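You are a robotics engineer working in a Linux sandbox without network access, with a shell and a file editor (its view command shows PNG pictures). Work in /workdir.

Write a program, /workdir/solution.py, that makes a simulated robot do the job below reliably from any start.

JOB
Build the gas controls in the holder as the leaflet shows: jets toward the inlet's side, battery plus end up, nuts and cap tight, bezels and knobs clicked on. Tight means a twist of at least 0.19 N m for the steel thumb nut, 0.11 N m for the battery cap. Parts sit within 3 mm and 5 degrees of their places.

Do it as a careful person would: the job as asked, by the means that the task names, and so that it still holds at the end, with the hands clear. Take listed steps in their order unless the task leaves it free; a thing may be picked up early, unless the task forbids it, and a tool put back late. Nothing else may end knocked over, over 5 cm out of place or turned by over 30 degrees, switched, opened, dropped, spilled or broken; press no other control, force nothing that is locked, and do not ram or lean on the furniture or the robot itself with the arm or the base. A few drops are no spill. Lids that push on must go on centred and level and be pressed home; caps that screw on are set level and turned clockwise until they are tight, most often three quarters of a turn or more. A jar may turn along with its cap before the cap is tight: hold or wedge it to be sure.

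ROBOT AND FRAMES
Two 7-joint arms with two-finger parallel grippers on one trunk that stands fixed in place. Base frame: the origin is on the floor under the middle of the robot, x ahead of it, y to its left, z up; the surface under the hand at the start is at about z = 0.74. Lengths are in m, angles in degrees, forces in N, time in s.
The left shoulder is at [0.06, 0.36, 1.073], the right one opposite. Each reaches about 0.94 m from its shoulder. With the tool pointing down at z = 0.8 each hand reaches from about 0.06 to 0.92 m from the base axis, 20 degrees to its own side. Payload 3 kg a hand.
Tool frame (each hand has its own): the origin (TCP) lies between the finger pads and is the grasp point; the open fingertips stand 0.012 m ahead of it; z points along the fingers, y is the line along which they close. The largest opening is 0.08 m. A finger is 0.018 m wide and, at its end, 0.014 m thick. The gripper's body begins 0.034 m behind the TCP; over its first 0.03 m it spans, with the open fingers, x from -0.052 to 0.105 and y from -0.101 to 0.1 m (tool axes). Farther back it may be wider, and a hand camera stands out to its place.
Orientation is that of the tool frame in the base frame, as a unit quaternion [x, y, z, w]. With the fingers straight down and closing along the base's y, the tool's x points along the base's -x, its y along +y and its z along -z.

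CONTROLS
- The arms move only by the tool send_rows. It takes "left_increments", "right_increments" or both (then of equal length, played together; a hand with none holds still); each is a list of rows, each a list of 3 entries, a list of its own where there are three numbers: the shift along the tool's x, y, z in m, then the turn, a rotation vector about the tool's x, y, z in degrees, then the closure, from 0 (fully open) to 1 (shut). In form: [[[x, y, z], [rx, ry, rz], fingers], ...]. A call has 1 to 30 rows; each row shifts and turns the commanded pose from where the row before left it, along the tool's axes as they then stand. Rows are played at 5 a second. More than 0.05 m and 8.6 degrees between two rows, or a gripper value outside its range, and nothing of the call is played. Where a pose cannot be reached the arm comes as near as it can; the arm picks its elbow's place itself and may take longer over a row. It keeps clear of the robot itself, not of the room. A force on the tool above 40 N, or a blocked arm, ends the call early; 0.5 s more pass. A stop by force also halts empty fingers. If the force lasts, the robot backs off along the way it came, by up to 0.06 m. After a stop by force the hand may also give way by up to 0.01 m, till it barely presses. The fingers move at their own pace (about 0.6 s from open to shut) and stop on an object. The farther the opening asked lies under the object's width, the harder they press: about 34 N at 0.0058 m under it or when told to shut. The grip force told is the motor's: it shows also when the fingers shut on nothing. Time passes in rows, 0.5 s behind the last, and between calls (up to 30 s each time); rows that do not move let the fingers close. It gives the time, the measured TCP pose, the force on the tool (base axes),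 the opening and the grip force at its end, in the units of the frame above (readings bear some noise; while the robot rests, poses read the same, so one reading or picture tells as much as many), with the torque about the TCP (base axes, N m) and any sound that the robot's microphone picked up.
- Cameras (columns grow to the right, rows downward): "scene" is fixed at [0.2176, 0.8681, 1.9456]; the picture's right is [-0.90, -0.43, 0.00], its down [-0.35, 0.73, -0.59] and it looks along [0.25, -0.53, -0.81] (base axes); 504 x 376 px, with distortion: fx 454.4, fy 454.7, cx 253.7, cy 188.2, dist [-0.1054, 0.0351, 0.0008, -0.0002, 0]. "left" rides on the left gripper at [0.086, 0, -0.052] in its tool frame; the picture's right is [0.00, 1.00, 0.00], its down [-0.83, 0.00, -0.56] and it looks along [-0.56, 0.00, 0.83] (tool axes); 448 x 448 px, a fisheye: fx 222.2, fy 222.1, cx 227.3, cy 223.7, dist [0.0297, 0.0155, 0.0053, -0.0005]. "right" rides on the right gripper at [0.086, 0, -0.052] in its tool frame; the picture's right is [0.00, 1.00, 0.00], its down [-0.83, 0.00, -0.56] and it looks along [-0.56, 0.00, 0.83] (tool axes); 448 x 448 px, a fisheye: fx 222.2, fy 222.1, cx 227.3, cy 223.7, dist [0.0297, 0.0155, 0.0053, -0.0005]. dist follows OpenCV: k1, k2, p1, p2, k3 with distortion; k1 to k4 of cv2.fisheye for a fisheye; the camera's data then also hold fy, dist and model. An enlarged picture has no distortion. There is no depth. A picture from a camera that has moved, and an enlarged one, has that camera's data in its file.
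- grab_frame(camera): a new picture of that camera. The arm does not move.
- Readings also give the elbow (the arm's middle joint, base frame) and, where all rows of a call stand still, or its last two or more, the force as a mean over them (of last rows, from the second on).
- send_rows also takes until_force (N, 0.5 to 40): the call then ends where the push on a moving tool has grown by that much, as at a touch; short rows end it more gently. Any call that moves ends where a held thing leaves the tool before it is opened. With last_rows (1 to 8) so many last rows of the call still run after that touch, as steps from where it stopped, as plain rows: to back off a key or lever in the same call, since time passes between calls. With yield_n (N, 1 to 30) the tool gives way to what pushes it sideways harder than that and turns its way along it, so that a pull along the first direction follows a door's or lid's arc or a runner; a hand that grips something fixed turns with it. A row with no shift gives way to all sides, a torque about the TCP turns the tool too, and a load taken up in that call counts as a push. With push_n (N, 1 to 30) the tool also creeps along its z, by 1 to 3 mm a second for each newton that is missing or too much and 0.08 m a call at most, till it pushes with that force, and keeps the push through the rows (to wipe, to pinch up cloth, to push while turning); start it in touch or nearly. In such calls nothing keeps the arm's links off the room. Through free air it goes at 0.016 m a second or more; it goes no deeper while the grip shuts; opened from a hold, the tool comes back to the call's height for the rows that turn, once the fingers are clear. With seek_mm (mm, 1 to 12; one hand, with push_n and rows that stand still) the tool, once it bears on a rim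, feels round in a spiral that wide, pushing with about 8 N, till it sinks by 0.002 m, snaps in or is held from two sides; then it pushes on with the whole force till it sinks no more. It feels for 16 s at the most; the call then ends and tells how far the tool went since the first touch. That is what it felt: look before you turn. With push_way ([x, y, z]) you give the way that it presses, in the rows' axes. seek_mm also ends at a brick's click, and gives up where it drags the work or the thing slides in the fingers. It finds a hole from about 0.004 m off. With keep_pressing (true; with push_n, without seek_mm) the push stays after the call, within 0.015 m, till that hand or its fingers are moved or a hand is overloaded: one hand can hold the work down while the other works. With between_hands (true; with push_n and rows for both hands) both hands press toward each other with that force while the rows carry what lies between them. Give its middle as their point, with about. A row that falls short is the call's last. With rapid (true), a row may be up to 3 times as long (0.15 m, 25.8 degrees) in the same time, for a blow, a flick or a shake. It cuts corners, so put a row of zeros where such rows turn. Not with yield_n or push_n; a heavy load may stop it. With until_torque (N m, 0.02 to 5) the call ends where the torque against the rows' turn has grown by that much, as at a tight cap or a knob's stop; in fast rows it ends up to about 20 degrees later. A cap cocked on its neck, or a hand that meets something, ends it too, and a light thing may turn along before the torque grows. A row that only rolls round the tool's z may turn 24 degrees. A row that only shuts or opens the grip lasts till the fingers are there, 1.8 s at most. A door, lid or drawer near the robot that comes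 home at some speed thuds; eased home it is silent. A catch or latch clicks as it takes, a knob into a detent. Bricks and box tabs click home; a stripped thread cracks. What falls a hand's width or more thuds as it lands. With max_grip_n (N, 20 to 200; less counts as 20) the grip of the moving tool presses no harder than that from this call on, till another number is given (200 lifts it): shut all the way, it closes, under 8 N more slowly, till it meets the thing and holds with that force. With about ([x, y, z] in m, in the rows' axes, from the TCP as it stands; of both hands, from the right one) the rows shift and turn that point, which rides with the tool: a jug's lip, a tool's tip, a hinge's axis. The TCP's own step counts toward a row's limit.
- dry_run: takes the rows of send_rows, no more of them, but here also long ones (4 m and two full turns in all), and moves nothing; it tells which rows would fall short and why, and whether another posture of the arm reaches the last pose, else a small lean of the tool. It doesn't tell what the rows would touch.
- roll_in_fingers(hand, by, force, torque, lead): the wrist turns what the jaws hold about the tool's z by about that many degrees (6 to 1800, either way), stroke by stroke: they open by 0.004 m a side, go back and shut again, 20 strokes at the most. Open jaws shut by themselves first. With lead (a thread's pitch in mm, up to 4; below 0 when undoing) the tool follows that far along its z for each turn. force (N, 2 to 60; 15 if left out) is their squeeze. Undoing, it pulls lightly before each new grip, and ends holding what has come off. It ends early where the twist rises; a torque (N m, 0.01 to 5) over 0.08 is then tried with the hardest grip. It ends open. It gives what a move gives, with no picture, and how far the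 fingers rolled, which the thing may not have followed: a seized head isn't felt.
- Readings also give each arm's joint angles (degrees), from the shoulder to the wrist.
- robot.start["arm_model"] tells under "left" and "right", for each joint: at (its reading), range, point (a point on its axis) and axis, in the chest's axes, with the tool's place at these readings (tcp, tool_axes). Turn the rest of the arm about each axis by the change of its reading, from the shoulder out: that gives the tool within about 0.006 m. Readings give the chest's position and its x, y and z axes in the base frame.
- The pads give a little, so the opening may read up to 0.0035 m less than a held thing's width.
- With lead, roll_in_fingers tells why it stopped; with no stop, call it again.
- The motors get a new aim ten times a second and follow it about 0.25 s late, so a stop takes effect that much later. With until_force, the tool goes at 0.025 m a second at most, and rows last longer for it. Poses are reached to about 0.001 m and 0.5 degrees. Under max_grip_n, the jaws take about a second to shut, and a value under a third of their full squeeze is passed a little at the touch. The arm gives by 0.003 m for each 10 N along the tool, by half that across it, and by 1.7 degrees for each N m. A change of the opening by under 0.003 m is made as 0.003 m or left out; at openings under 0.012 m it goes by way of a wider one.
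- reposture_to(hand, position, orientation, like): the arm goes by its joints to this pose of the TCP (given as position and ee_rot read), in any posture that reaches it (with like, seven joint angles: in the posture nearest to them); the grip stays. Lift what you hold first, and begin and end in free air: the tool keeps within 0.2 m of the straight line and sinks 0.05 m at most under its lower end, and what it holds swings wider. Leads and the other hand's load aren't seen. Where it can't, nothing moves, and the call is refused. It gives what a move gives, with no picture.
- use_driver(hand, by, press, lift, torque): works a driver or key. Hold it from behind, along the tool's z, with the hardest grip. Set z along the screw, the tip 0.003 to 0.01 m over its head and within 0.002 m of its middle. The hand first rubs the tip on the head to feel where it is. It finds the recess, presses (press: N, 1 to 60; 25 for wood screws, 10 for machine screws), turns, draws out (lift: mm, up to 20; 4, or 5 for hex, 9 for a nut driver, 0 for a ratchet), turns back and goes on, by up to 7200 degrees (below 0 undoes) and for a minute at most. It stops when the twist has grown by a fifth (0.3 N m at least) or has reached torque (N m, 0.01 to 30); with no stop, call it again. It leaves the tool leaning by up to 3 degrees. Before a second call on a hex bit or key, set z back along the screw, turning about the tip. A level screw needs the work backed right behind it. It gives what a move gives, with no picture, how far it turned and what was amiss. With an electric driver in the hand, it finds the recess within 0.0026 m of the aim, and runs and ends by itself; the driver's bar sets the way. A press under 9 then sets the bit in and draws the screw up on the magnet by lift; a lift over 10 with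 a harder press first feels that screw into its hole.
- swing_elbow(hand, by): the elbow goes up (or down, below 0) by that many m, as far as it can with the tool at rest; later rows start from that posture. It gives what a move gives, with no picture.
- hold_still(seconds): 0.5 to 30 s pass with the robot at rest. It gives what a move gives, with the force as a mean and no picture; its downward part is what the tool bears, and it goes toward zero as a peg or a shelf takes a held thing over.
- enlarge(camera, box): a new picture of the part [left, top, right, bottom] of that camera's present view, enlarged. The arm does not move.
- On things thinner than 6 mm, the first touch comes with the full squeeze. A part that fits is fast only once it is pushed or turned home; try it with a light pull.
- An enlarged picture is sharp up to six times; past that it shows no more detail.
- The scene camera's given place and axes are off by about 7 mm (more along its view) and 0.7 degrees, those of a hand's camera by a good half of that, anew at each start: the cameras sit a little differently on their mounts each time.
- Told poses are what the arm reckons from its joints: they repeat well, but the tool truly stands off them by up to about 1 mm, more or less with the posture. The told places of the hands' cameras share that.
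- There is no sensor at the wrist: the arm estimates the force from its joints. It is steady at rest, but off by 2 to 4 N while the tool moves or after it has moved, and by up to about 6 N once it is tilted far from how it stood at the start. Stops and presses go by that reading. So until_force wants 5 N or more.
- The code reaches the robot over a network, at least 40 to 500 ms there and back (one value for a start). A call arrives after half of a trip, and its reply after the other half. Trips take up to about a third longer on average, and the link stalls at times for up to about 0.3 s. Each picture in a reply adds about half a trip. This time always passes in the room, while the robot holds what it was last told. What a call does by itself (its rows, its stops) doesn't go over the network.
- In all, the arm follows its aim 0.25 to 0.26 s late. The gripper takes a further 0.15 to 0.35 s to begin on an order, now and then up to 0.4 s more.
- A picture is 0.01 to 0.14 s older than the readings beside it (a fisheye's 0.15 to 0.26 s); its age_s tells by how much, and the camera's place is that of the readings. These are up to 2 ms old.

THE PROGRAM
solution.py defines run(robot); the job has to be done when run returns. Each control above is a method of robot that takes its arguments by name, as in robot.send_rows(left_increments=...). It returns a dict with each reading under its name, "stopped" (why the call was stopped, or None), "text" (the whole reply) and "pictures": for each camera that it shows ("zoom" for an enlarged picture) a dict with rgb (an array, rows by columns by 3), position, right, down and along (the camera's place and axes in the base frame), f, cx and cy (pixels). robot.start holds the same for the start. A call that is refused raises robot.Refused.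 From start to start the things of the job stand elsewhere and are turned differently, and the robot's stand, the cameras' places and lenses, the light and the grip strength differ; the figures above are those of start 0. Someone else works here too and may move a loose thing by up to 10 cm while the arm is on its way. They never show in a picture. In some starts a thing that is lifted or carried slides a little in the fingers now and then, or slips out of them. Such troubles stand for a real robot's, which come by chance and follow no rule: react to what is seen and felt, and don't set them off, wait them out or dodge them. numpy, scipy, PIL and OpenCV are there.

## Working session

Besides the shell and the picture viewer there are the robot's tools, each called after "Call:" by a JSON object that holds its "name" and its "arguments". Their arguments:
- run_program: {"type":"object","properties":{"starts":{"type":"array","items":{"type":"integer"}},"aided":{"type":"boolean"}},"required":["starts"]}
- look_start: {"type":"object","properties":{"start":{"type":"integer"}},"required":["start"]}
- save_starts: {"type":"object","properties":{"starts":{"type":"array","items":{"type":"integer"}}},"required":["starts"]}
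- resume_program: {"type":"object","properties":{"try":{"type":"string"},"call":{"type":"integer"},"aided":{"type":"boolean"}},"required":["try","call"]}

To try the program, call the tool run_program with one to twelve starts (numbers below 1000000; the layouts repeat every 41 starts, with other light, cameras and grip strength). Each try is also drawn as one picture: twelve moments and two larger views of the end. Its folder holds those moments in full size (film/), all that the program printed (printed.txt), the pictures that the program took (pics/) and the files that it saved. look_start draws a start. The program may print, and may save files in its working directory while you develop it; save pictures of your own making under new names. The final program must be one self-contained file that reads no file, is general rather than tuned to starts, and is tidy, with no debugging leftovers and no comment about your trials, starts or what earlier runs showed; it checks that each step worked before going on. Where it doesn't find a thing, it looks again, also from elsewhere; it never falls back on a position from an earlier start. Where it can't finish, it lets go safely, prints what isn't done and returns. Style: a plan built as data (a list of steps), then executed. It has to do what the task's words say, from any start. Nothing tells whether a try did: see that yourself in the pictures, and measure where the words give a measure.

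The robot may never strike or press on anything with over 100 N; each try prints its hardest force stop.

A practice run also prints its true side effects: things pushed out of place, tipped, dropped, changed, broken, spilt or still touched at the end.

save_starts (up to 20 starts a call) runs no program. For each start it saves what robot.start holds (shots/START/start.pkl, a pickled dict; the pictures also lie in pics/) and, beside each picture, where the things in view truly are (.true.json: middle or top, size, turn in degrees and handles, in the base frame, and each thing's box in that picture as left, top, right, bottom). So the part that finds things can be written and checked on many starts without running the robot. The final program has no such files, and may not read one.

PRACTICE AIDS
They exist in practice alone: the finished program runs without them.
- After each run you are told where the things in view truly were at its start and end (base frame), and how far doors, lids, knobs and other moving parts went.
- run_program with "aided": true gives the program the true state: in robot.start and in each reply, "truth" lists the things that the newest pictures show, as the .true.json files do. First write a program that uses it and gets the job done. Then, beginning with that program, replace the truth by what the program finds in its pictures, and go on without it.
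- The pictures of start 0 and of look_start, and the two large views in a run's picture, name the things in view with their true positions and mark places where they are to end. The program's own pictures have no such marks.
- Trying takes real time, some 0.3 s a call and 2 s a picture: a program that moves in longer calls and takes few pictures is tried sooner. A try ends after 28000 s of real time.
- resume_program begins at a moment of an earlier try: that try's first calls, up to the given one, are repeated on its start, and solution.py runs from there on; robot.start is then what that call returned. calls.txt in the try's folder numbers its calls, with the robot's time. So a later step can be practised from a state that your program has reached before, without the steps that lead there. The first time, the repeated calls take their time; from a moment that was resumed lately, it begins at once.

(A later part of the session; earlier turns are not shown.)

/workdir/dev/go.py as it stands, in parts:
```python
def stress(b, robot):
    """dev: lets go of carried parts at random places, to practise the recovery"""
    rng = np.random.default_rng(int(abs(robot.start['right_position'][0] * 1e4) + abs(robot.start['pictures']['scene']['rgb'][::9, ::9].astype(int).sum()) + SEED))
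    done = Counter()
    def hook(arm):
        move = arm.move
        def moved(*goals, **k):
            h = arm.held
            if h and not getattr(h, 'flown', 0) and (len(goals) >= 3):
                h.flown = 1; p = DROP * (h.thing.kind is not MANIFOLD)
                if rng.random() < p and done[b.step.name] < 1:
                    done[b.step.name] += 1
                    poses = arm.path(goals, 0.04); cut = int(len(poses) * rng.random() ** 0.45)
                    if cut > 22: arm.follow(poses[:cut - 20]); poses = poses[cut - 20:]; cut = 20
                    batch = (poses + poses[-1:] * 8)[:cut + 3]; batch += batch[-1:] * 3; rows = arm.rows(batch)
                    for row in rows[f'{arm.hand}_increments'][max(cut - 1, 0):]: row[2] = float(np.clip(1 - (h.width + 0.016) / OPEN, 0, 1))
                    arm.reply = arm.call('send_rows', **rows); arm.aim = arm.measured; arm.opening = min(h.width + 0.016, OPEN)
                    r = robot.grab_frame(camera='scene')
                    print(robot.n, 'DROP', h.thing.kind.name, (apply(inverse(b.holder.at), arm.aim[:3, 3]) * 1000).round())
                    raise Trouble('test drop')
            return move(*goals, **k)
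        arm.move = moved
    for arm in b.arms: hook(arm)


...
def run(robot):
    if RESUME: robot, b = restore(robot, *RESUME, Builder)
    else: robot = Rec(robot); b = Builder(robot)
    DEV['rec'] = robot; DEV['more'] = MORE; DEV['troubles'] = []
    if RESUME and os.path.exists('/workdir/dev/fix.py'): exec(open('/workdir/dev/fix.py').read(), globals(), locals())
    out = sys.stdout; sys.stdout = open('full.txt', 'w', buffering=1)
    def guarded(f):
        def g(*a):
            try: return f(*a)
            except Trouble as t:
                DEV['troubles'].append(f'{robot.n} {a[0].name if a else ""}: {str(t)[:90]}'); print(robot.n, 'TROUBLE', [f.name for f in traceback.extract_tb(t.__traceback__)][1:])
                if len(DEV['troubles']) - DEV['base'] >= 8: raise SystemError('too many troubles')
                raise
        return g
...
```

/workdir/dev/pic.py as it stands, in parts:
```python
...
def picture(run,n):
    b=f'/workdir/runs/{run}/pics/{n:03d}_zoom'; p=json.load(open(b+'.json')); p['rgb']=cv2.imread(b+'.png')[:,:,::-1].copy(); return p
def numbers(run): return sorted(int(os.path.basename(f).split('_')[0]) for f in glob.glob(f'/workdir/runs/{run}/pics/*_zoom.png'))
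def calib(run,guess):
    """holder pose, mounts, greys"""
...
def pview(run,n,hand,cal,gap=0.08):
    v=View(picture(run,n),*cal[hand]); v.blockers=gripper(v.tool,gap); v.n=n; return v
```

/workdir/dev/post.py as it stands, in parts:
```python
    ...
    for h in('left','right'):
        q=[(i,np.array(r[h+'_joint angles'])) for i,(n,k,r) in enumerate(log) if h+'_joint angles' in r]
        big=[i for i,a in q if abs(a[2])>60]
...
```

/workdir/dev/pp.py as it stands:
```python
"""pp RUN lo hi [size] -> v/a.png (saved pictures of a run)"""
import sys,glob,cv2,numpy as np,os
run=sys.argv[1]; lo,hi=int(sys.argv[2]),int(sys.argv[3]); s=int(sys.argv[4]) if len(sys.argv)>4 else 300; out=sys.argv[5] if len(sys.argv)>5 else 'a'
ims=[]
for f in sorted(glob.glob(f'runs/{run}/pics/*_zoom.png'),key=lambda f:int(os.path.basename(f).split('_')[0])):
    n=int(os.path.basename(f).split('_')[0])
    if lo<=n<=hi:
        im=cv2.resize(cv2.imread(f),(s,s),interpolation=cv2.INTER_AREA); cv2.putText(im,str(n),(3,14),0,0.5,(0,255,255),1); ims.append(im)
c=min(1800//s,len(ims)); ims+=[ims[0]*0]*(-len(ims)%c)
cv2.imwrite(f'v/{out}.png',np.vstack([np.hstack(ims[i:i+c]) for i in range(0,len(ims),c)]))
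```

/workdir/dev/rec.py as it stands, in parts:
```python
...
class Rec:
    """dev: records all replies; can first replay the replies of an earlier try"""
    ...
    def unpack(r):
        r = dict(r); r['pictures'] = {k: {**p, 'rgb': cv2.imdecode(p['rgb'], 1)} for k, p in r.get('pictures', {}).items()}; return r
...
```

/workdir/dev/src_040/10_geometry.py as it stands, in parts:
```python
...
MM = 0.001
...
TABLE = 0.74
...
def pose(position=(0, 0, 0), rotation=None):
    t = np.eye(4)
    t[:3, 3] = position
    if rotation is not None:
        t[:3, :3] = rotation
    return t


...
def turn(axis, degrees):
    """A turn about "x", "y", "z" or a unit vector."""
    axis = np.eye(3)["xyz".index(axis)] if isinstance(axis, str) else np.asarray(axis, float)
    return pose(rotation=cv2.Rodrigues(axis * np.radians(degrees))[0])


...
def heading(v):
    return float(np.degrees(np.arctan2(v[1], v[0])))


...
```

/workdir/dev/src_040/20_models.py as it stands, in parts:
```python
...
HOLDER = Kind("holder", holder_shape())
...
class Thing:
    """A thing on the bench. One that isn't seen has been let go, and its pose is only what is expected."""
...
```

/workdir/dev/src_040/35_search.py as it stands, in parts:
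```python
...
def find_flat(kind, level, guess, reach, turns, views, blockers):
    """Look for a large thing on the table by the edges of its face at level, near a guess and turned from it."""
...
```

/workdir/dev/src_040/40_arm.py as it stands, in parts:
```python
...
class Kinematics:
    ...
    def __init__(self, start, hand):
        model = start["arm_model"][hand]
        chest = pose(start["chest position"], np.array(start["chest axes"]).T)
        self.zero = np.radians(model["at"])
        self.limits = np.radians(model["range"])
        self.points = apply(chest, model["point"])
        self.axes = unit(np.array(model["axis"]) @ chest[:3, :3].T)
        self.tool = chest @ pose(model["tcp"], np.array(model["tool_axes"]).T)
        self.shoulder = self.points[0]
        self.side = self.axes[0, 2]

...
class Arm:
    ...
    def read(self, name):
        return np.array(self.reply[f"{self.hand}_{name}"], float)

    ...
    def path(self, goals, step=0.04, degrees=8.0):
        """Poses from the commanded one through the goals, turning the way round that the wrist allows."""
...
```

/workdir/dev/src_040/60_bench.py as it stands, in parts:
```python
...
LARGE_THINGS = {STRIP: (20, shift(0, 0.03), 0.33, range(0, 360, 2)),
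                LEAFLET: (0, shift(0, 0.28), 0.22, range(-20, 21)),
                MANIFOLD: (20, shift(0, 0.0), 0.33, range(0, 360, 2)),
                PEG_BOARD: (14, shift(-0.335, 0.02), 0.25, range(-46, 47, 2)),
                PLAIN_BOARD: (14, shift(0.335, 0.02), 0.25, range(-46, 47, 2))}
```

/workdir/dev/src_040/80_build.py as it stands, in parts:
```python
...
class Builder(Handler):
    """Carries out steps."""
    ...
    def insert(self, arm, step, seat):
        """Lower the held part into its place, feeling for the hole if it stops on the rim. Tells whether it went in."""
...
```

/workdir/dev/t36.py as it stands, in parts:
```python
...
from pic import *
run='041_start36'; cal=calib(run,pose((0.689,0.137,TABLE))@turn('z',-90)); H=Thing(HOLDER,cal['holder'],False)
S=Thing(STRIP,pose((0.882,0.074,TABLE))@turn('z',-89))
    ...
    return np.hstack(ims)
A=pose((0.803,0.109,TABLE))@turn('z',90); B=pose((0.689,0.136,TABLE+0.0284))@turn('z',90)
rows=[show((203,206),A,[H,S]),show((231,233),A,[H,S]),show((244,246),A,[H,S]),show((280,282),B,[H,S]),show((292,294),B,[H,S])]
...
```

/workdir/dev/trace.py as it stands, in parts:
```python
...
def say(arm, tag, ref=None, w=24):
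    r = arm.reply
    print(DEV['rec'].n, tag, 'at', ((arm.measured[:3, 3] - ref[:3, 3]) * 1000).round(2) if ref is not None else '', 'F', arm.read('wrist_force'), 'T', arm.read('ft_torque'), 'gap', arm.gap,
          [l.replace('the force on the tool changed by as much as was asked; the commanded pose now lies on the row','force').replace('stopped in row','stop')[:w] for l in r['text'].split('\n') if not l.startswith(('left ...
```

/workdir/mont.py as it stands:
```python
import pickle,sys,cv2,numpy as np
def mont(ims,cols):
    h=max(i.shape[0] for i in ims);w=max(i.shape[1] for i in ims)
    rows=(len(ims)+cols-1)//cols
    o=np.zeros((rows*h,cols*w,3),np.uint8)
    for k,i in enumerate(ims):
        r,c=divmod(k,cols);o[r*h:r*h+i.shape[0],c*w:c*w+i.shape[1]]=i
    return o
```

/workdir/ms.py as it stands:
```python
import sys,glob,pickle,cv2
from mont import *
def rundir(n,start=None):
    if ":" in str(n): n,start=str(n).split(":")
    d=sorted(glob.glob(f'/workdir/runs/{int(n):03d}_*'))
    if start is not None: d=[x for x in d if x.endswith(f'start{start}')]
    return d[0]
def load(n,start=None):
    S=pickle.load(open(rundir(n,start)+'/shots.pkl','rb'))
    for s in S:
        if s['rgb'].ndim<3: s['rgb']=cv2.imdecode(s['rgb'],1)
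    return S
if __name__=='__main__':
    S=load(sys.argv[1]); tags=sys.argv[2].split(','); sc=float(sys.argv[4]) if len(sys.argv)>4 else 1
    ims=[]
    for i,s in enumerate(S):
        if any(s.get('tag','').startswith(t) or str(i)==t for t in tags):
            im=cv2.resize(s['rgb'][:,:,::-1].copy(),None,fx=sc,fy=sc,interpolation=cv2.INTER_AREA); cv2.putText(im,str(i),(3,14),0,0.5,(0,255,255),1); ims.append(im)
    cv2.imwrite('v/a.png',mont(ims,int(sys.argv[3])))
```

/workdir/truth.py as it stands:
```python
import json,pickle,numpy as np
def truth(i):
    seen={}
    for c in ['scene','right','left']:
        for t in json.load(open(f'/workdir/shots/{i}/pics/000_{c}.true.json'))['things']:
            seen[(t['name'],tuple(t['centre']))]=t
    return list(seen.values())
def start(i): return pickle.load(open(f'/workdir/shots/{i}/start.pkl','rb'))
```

View /workdir/v/a.png

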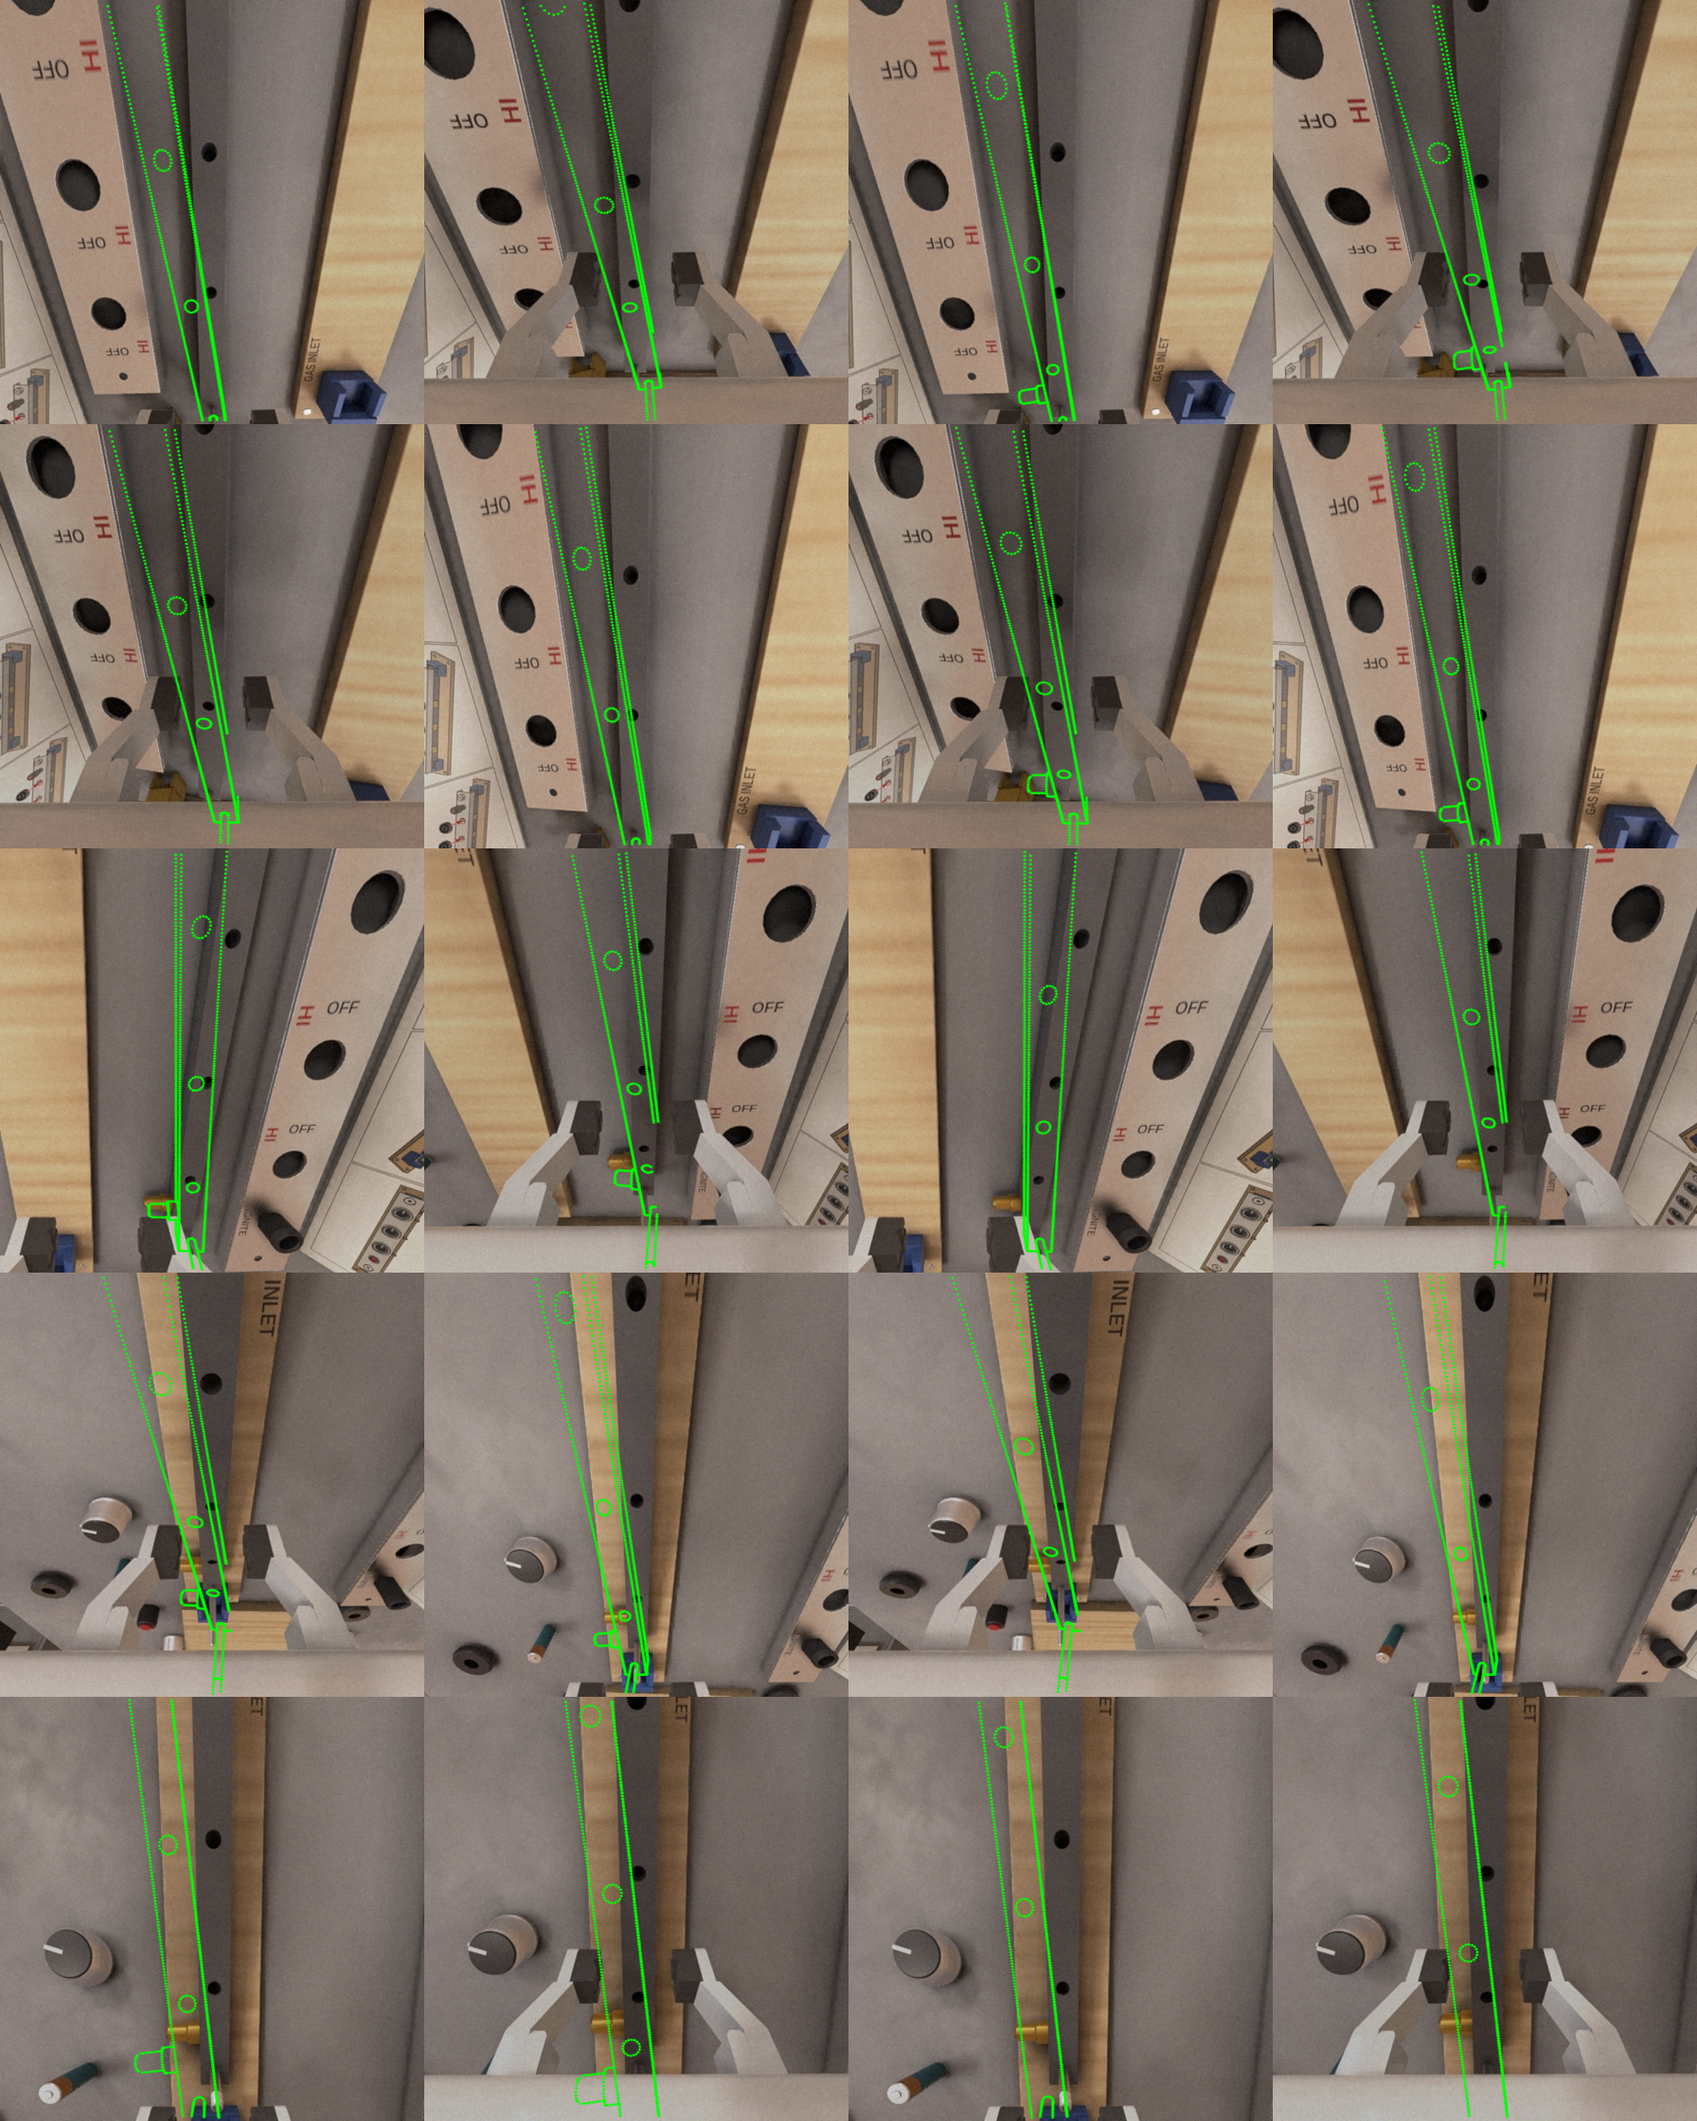

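```bash
cd /workdir && rm dev/cal_041_start36.pkl && sed -i 's/pose((0.689,0.137,TABLE))/pose((0.689,0.087,TABLE))/; s/B=pose((0.689,0.136/B=pose((0.689,0.134/' dev/t36.py && cat >> dev/t36.py <<'E'
wide=[pview(run,n,'left' if i<4 else 'right',cal) for i,n in enumerate([n for n in numbers(run) if picture(run,n)['f']<700][1:])][:10]
print([(v.n,round(v.f)) for v in wide])
E
./py dev/t36.py; python3 dev/pp.py 041_start36 4 80 300 b
```

```text
left 5 0.5337297079562692 [0.6884 0.0871 0.74  ]
right 5 0.519266858651348 [0.6879 0.0865 0.7397]
(203, 206) refit [0.8049 0.1086 0.7406] 89.59742960765692 0.6797492183241702
   own [0.8049 0.1086 0.7406] sup 0.68 like 0.97 len 1443 score 2.87
   flip [0.8049 0.1079 0.7408] sup 0.54 like 0.56 len 1714 score 1.22
(231, 233) refit [0.8036 0.1073 0.7581] 91.98809885602245 0.3700175086841654
   own [0.8036 0.1075 0.7581] sup 0.37 like 1.00 len 1360 score 1.05
   flip [0.8036 0.1082 0.7582] sup 0.34 like 0.68 len 1449 score 0.60
(244, 246) refit [0.806  0.1098 0.7399] 89.53781752173361 0.6302018259676966
   own [0.806  0.1098 0.7399] sup 0.63 like 0.94 len 1695 score 2.59
   flip [0.806  0.1096 0.7398] sup 0.60 like 1.00 len 1449 score 2.50
(280, 282) refit [0.6884 0.1375 0.7704] 89.91312079240666 0.5657096085322679
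   own [0.6884 0.1375 0.7704] sup 0.57 like 0.88 len 1548 score 2.02
   flip [0.6884 0.1345 0.7697] sup 0.59 like 1.00 len 1353 score 2.37
(292, 294) refit [0.6885 0.1371 0.7694] 89.8534660833121 0.5476136678880107
   own [0.6886 0.1375 0.7697] sup 0.61 like 0.96 len 1257 score 2.37
   flip [0.6885 0.1377 0.77  ] sup 0.58 like 0.97 len 1071 score 2.09
[(6, 530), (17, 661), (27, 623), (32, 530), (42, 661), (52, 623), (56, 392), (59, 402), (61, 402), (64, 392)]
```

View /workdir/v/b.png

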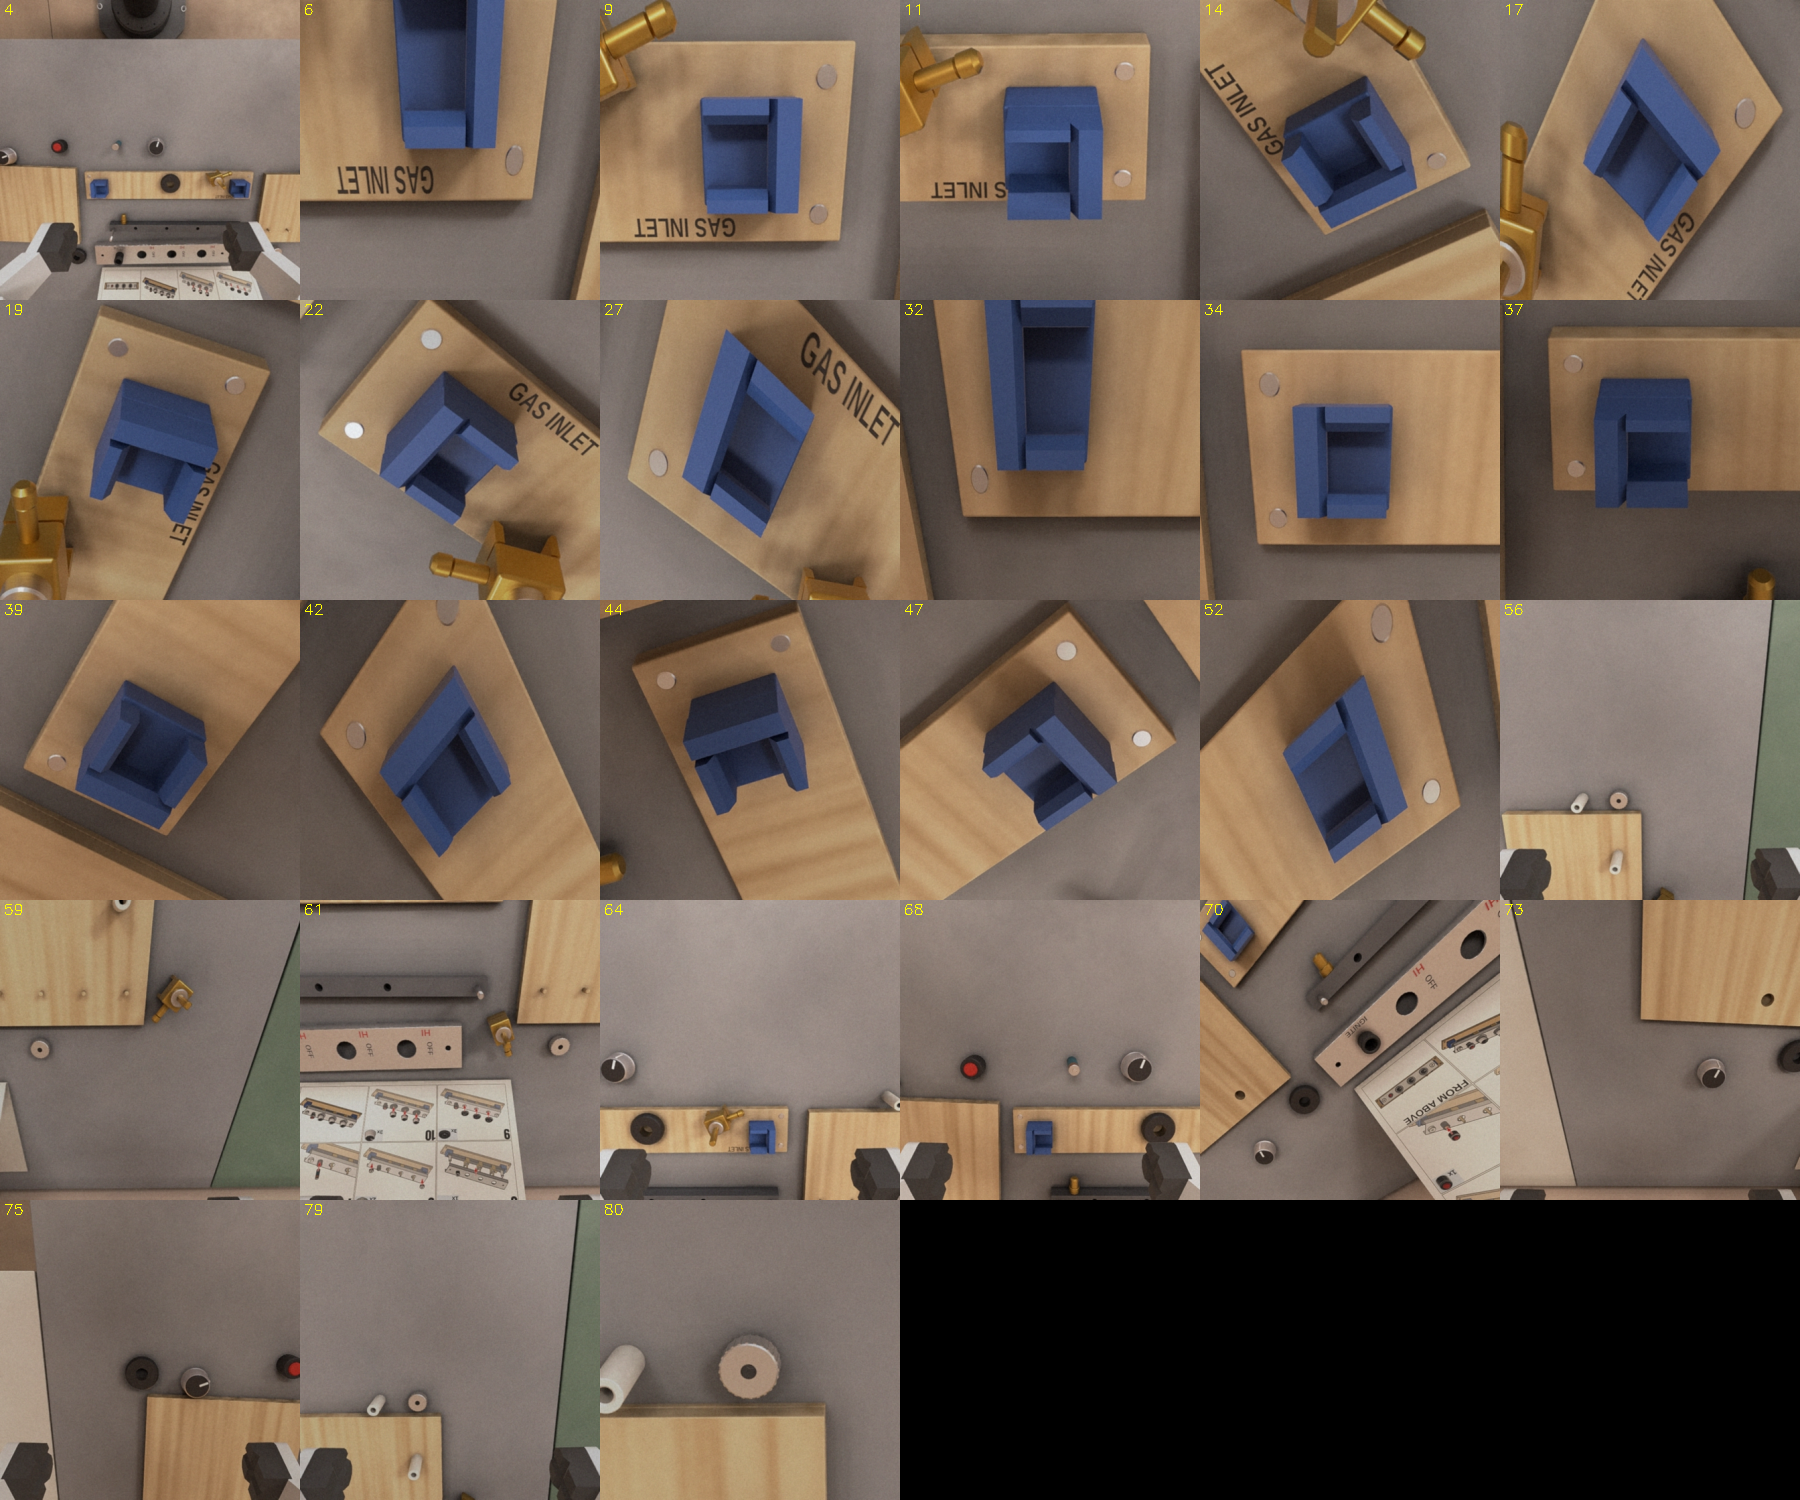

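```bash
cd /workdir && grep -h "measure \(manifold\|strip\)" runs/0[23]*/full.txt runs/040*/full.txt | awk '{n=NF; v=$(n-1); gsub(/[\[\]]/,"",v); if (v>90||v<-90) print}' | head; cat > dev/t94.py <<'E'
from dv import *
import re,collections
log=pickle.load(open('runs/040_start94/log.pkl','rb'))
for n in range(492,503):
    name,k,r=log[n]
    if name!='enlarge': print(n,name,r.get('right_joint angles'),r.get('right_elbow'),[l[:260] for l in r['text'].split('\n') if not l.startswith(('left_','right_','t:','chest'))])
print(Rec.unpack(log[0][2])['arm_model']['right']['range'])
c=collections.Counter()
for f in sorted(glob.glob('runs/03[4-7]*/full.txt')+glob.glob('runs/040*/full.txt')):
    t=open(f).read()
    for m in re.finditer(r'(\d+) TROUBLE (.*)\n.*(left|right) hand did not get there \(out of reach',t):
        log=pickle.load(open(f.replace('full.txt','log.pkl'),'rb')); n=int(m[1]); h=m[3]; r=log[n][2]
        txt=[l[:200] for x in log[n-1:n+1] for l in x[2]['text'].split('\n') if not l.startswith(('left_','right_','t:','chest','left joints','right joints'))]
        print(f[5:17],n,h,m[2][-50:],r[h+'_position'],r[h+'_joint angles'],txt[-2:])
E
./py dev/t94.py; python3 dev/pp.py 041_start39 690 900 300 a; grep -n "enlarge" runs/041_start39/calls.txt | tail -3; awk 'NR>=690 && NR<=742' runs/041_start39/calls.txt | tr '\n' ';'
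```

```text
233 measure manifold [0.6009 0.0375 0.8004] tilt 0.7 sup 0.67 like 1.00 [-0.08  0.39 -0.33] mm [ 0.68  0.09 -0.02] deg
200 measure manifold [0.7013 0.0868 0.8009] tilt 0.2 sup 0.72 like 1.00 [ 0.17 -0.08 -0.43] mm [-0.18 -0.15  0.  ] deg
389 measure strip [0.8893 0.0672 0.7622] tilt 0.3 sup 0.67 like 0.98 [ 0.29 -0.37  0.33] mm [ 0.34 -0.05  0.3 ] deg
464 measure strip [0.5888 0.0384 0.8269] tilt 0.4 sup 0.72 like 0.99 [-0.44 -0.31  0.13] mm [ 0.31 -0.2   0.3 ] deg
158 measure manifold [0.7344 0.0769 0.7747] tilt 0.2 sup 0.51 like 0.94 [0.48 1.05 1.49] mm [-0.13 -0.16 -0.57] deg
213 measure manifold [0.7343 0.078  0.7744] tilt 0.2 sup 0.54 like 0.94 [0.32 1.17 1.18] mm [-0.02 -0.17 -0.39] deg
239 measure manifold [0.6522 0.086  0.8015] tilt 0.4 sup 0.65 like 0.98 [0.09 0.73 0.75] mm [ 0.35 -0.12 -0.06] deg
404 measure strip [0.8369 0.0885 0.7619] tilt 0.3 sup 0.69 like 0.97 [-0.6   0.94  0.37] mm [ 0.33 -0.03 -0.18] deg
434 measure strip [0.6402 0.0866 0.8268] tilt 0.4 sup 0.74 like 0.98 [-0.38  0.56 -0.61] mm [ 0.35 -0.14 -0.15] deg
193 measure manifold [ 0.6517 -0.0121  0.8005] tilt 0.5 sup 0.72 like 0.91 [-0.81 -0.4  -0.62] mm [-0.5  -0.07 -0.1 ] deg
492 send_rows [34.8, 33.1, 43.6, 111.5, -58.0, 81.8, -7.6] [0.2101, -0.1861, 1.3051] ['right hand out of reach, approached as far as the arm can: row 26 (row 26: the arm would meet the other arm; short by 0.033 m and 4.0 degrees)', "right joints allow a turn about the tool's z of: [130.0, -200.0]"]
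493 send_rows [37.6, 38.9, 40.7, 108.2, -61.1, 80.9, -5.5] [0.223, -0.1661, 1.2788] ["right joints allow a turn about the tool's z of: [130.0, -200.0]"]
494 send_rows [41.0, 42.5, 39.8, 103.1, -61.6, 83.9, -8.4] [0.2221, -0.149, 1.2629] ['right hand out of reach, approached as far as the arm can: row 1 (row 1: the arm would meet the other arm; short by 0.014 m and 2.0 degrees)', "right joints allow a turn about the tool's z of: [120.0, -200.0]"]
495 send_rows [41.0, 42.5, 39.8, 103.3, -61.7, 83.8, -8.3] [0.2221, -0.15, 1.263] ['right hand out of reach, approached as far as the arm can: row 1 (row 1: the arm would meet the other arm; short by 0.018 m and 0.0 degrees)', "right joints allow a turn about the tool's z of: [120.0, -200.0]"]
496 send_rows [41.0, 42.5, 39.8, 103.3, -61.7, 83.8, -8.3] [0.2221, -0.15, 1.263] ['right hand out of reach, approached as far as the arm can: row 1 (row 1: the arm would meet the other arm; short by 0.039 m and 5.0 degrees)', "right joints allow a turn about the tool's z of: [120.0, -200.0]"]
497 send_rows [41.0, 42.5, 39.8, 103.3, -61.7, 83.8, -8.3] [0.2221, -0.15, 1.263] ['right hand out of reach, approached as far as the arm can: row 1 (row 1: the arm would meet the other arm; short by 0.018 m and 0.0 degrees)', "right joints allow a turn about the tool's z of: [120.0, -200.0]"]
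498 send_rows [25.7, 53.6, 54.8, 94.1, -49.8, 59.7, -41.7] [0.285, -0.1768, 1.222] ["right joints allow a turn about the tool's z of: [190.0, -170.0]"]
499 swing_elbow [56.5, 37.3, 14.8, 97.1, -11.9, 47.4, -61.6] [0.1829, -0.1359, 1.2758] ['right hand out of reach, approached as far as the arm can: row 1']
500 send_rows [56.5, 37.3, 14.8, 97.2, -12.1, 47.2, -61.4] [0.1829, -0.1359, 1.2758] ["right joints allow a turn about the tool's z of: [110.0, -170.0]"]
502 send_rows [50.7, 40.6, 13.0, 102.8, -13.7, 38.2, -66.8] [0.2151, -0.142, 1.261] ["right joints allow a turn about the tool's z of: [220.0, -160.0]"]
[[-164.0, 164.0], [-99.0, 99.0], [-164.0, 164.0], [6.0, 174.0], [-164.0, 164.0], [-33.0, 179.0], [-209.0, 119.0]]
035_start60/ 286 right measure', 'views_from', 'travel', 'moved', 'move'] [0.3642, 0.1932, 0.8662] [74.1, 39.4, -3.4, 94.2, -39.5, 70.4, -26.1] ['right hand out of reach, approached as far as the arm can: row 22 (row 22: the arm would meet the other arm; short by 0.009 m and 3.0 degrees)', 'right hand out of reach, approached as far as the arm can: row 1 (row 1: the arm would meet the other arm; short by 0.022 m and 5.0 degrees)']
035_start60/ 353 right measure', 'views_from', 'travel', 'moved', 'move'] [0.3205, 0.1524, 0.8545] [-50.7, -53.2, 118.4, 116.1, 16.5, 46.2, -66.6] ['right hand out of reach, approached as far as the arm can: row 1 (row 1: the arm would meet the other arm; short by 0.032 m and 4.0 degrees)']
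035_start60/ 359 right measure', 'views_from', 'travel', 'moved', 'move'] [0.3246, 0.1587, 0.8559] [-66.8, -39.0, 135.0, 114.6, -9.9, 46.2, -49.3] ['right hand out of reach, approached as far as the arm can: row 1 (row 1: the arm would meet the other arm; short by 0.031 m and 4.0 degrees)']
035_start65/ 455 left measure', 'views_from', 'travel', 'moved', 'move'] [0.2917, -0.1772, 0.8718] [23.0, 40.6, 55.6, 112.4, -64.7, 68.4, -35.9] ['left hand out of reach, approached as far as the arm can: row 1 (row 1: the arm would meet the other arm; short by 0.032 m and 5.0 degrees)']
036_start93/ 498 left nexpr>', 'relocate', 'put_down', 'let_go', 'move'] [0.3499, -0.2694, 0.7695] [81.3, 63.4, -6.1, 70.0, -47.2, 74.8, -47.3] ['left hand out of reach, approached as far as the arm can: row 1 (row 1: the arm would meet the other arm; short by 0.007 m and 0.0 degrees)', 'left hand out of reach, approached as far as the arm can: row 1 (row 1: the arm would meet the other arm; short by 0.01 m and 0.0 degrees)']
036_start96/ 691 left 'grip', 'measure', 'views_from', 'travel', 'move'] [0.2935, -0.115, 0.8736] [35.0, 41.6, 46.6, 104.8, -54.4, 93.9, -5.4] ['left hand out of reach, approached as far as the arm can: row 1 (row 1: the arm would meet the other arm; short by 0.031 m and 3.0 degrees)']
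036_start98/ 292 right 'grip', 'measure', 'views_from', 'travel', 'move'] [0.3253, 0.1823, 0.8564] [-70.2, -37.5, 139.7, 115.0, -25.9, 40.1, -64.3] ['right hand out of reach, approached as far as the arm can: row 1 (row 1: the arm would meet the other arm; short by 0.029 m and 1.0 degrees)']
036_start98/ 297 right 'grip', 'measure', 'views_from', 'travel', 'move'] [0.2827, 0.1408, 0.8653] [-51.3, -36.2, 125.0, 126.9, -14.7, 35.8, -62.8] ['right hand out of reach, approached as far as the arm can: row 1 (row 1: the arm would meet the other arm; short by 0.03 m and 3.0 degrees)']
040_start92/ 797 left 'grip', 'measure', 'views_from', 'travel', 'move'] [0.3231, -0.1772, 0.8275] [-66.6, -67.4, 125.8, 83.6, 11.6, 82.7, -55.9] ['left hand out of reach, approached as far as the arm can: row 2 (row 2: the arm would meet the other arm; short by 0.027 m and 0.0 degrees)']
040_start94/ 494 right 'grip', 'measure', 'views_from', 'travel', 'move'] [0.3113, 0.1585, 0.8497] [41.0, 42.5, 39.8, 103.1, -61.6, 83.9, -8.4] ['right hand out of reach, approached as far as the arm can: row 1 (row 1: the arm would meet the other arm; short by 0.014 m and 2.0 degrees)']
040_start94/ 496 right 'grip', 'measure', 'views_from', 'travel', 'move'] [0.3111, 0.1579, 0.8494] [41.0, 42.5, 39.8, 103.3, -61.7, 83.8, -8.3] ['right hand out of reach, approached as far as the arm can: row 1 (row 1: the arm would meet the other arm; short by 0.018 m and 0.0 degrees)', 'right hand out of reach, approached as far as the arm can: row 1 (row 1: the arm would meet the other arm; short by 0.039 m and 5.0 degrees)']
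723:723 2064.0 s enlarge
731:731 2084.9 s enlarge
737:737 2096.7 s enlarge
690 1967.3 s enlarge;691 1973.9 s send_rows;692 1979.2 s send_rows;693 1980.8 s send_rows;694 1981.0 s enlarge;695 1983.2 s send_rows;696 1983.5 s enlarge;697 1989.2 s send_rows;698 1989.5 s enlarge;699 1991.6 s send_rows;700 1991.9 s enlarge;701 1995.6 s send_rows;702 1997.0 s send_rows;703 1998.2 s send_rows;704 1999.4 s send_rows;705 2001.6 s send_rows;706 2004.6 s send_rows;707 2008.7 s send_rows;708 2008.9 s enlarge;709 2011.1 s send_rows;710 2012.3 s send_rows;711 2013.5 s send_rows;712 2014.7 s send_rows;713 2020.6 s send_rows;714 2022.5 s send_rows;715 2024.7 s send_rows;716 2026.3 s send_rows;717 2026.6 s enlarge;718 2028.8 s send_rows;719 2029.0 s enlarge;720 2061.3 s send_rows;721 2061.6 s enlarge;722 2063.7 s send_rows;723 2064.0 s enlarge;724 2067.9 s send_rows;725 2069.2 s send_rows;726 2070.4 s send_rows;727 2071.6 s send_rows;728 2073.8 s send_rows;729 2076.7 s send_rows;730 2084.7 s send_rows;731 2084.9 s enlarge;732 2087.0 s send_rows;733 2090.4 s send_rows;734 2092.6 s send_rows;735 2094.7 s send_rows;736 2096.4 s send_rows;737 2096.7 s enlarge;738 2098.1 s send_rows;739 2099.1 s send_rows;740 2109.3 s send_rows;741 2110.3 s send_rows;742 2113.2 s send_rows;
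```

```bash
cd /workdir && ls runs/041_start39/film; python3 - <<'E'
import cv2,glob,numpy as np
fs=sorted(glob.glob('/workdir/runs/041_start39/film/*'))
print(fs)
a=cv2.imread([f for f in fs if f.endswith('png')][11]); print(a.shape)
cv2.imwrite('/workdir/v/b.png',cv2.resize(a,None,fx=2,fy=2,interpolation=cv2.INTER_CUBIC))
E
cat > dev/t40.py <<'E'
sys_path=__import__('sys').path.insert(0,'/workdir/dev')
from pic import *
import time
class R: start=pickle.load(open('/workdir/shots/40/start.pkl','rb')); Refused=RuntimeError
b=Builder(R); H=pose((0.689,-0.0135,TABLE))@turn('z',-90); b.holder=Thing(HOLDER,H,False); b.things=[b.holder]
run='041_start40'; cal=calib(run,H)
ns=numbers(run); wide=[n for n in ns if picture(run,n)['f']<450][1:9]; print(wide)
views=[pview(run,n,'left' if i<4 else 'right',cal) for i,n in enumerate(wide)]
for kind,(level,near,reach,turns) in LARGE_THINGS.items():
    m=find_flat(kind,level*MM,H@near,reach,turns,views,b.things); m.thing.loose=bool(kind.grips); m.thing.at[2,3]=TABLE; print(kind.name,m.good,m.thing.at[:3,3],heading(m.thing.at[:3,0])); b.things.append(m.thing)
pickle.dump([(t.kind.name,t.at,t.loose) for t in b.things],open('dev/things40.pkl','wb'))
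E
./py dev/t40.py; ls runs/041_start40/pics | tail -30 | tr '\n' ' '
```

```text
00_0s.png
01_63s.png
02_112s.png
03_197s.png
04_323s.png
05_466s.png
06_745s.png
07_979s.png
08_1217s.png
09_1536s.png
10_1877s.png
11_2291s.png
['/workdir/runs/041_start39/film/00_0s.png', '/workdir/runs/041_start39/film/01_63s.png', '/workdir/runs/041_start39/film/02_112s.png', '/workdir/runs/041_start39/film/03_197s.png', '/workdir/runs/041_start39/film/04_323s.png', '/workdir/runs/041_start39/film/05_466s.png', '/workdir/runs/041_start39/film/06_745s.png', '/workdir/runs/041_start39/film/07_979s.png', '/workdir/runs/041_start39/film/08_1217s.png', '/workdir/runs/041_start39/film/09_1536s.png', '/workdir/runs/041_start39/film/10_1877s.png', '/workdir/runs/041_start39/film/11_2291s.png']
(400, 640, 3)
left 5 0.576813204964974 [ 0.6889 -0.0127  0.7391]
right 5 0.48372741756155035 [ 0.6895 -0.014   0.7385]
[53, 56, 58, 61, 65, 67, 70, 72]
strip True [ 0.8739 -0.0143  0.74  ] -90.00283858590717
leaflet True [0.9665 0.0055 0.74  ] -87.12572745833411
manifold True [ 0.7831 -0.0272  0.74  ] -91.78468280982213
board with pegs True [0.8285 0.3492 0.74  ] -83.71639102211287
plain board True [ 0.7538 -0.3491  0.74  ] -90.14983851290467
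799_zoom.json 799_zoom.png 800_zoom.json 800_zoom.png 802_zoom.json 802_zoom.png 804_zoom.json 804_zoom.png 805_zoom.json 805_zoom.png 807_zoom.json 807_zoom.png 809_zoom.json 809_zoom.png 810_zoom.json 810_zoom.png 812_zoom.json 812_zoom.png 815_zoom.json 815_zoom.png 816_zoom.json 816_zoom.png 818_zoom.json 818_zoom.png 820_zoom.json 820_zoom.png 821_zoom.json 821_zoom.png 823_zoom.json 823_zoom.png 
```

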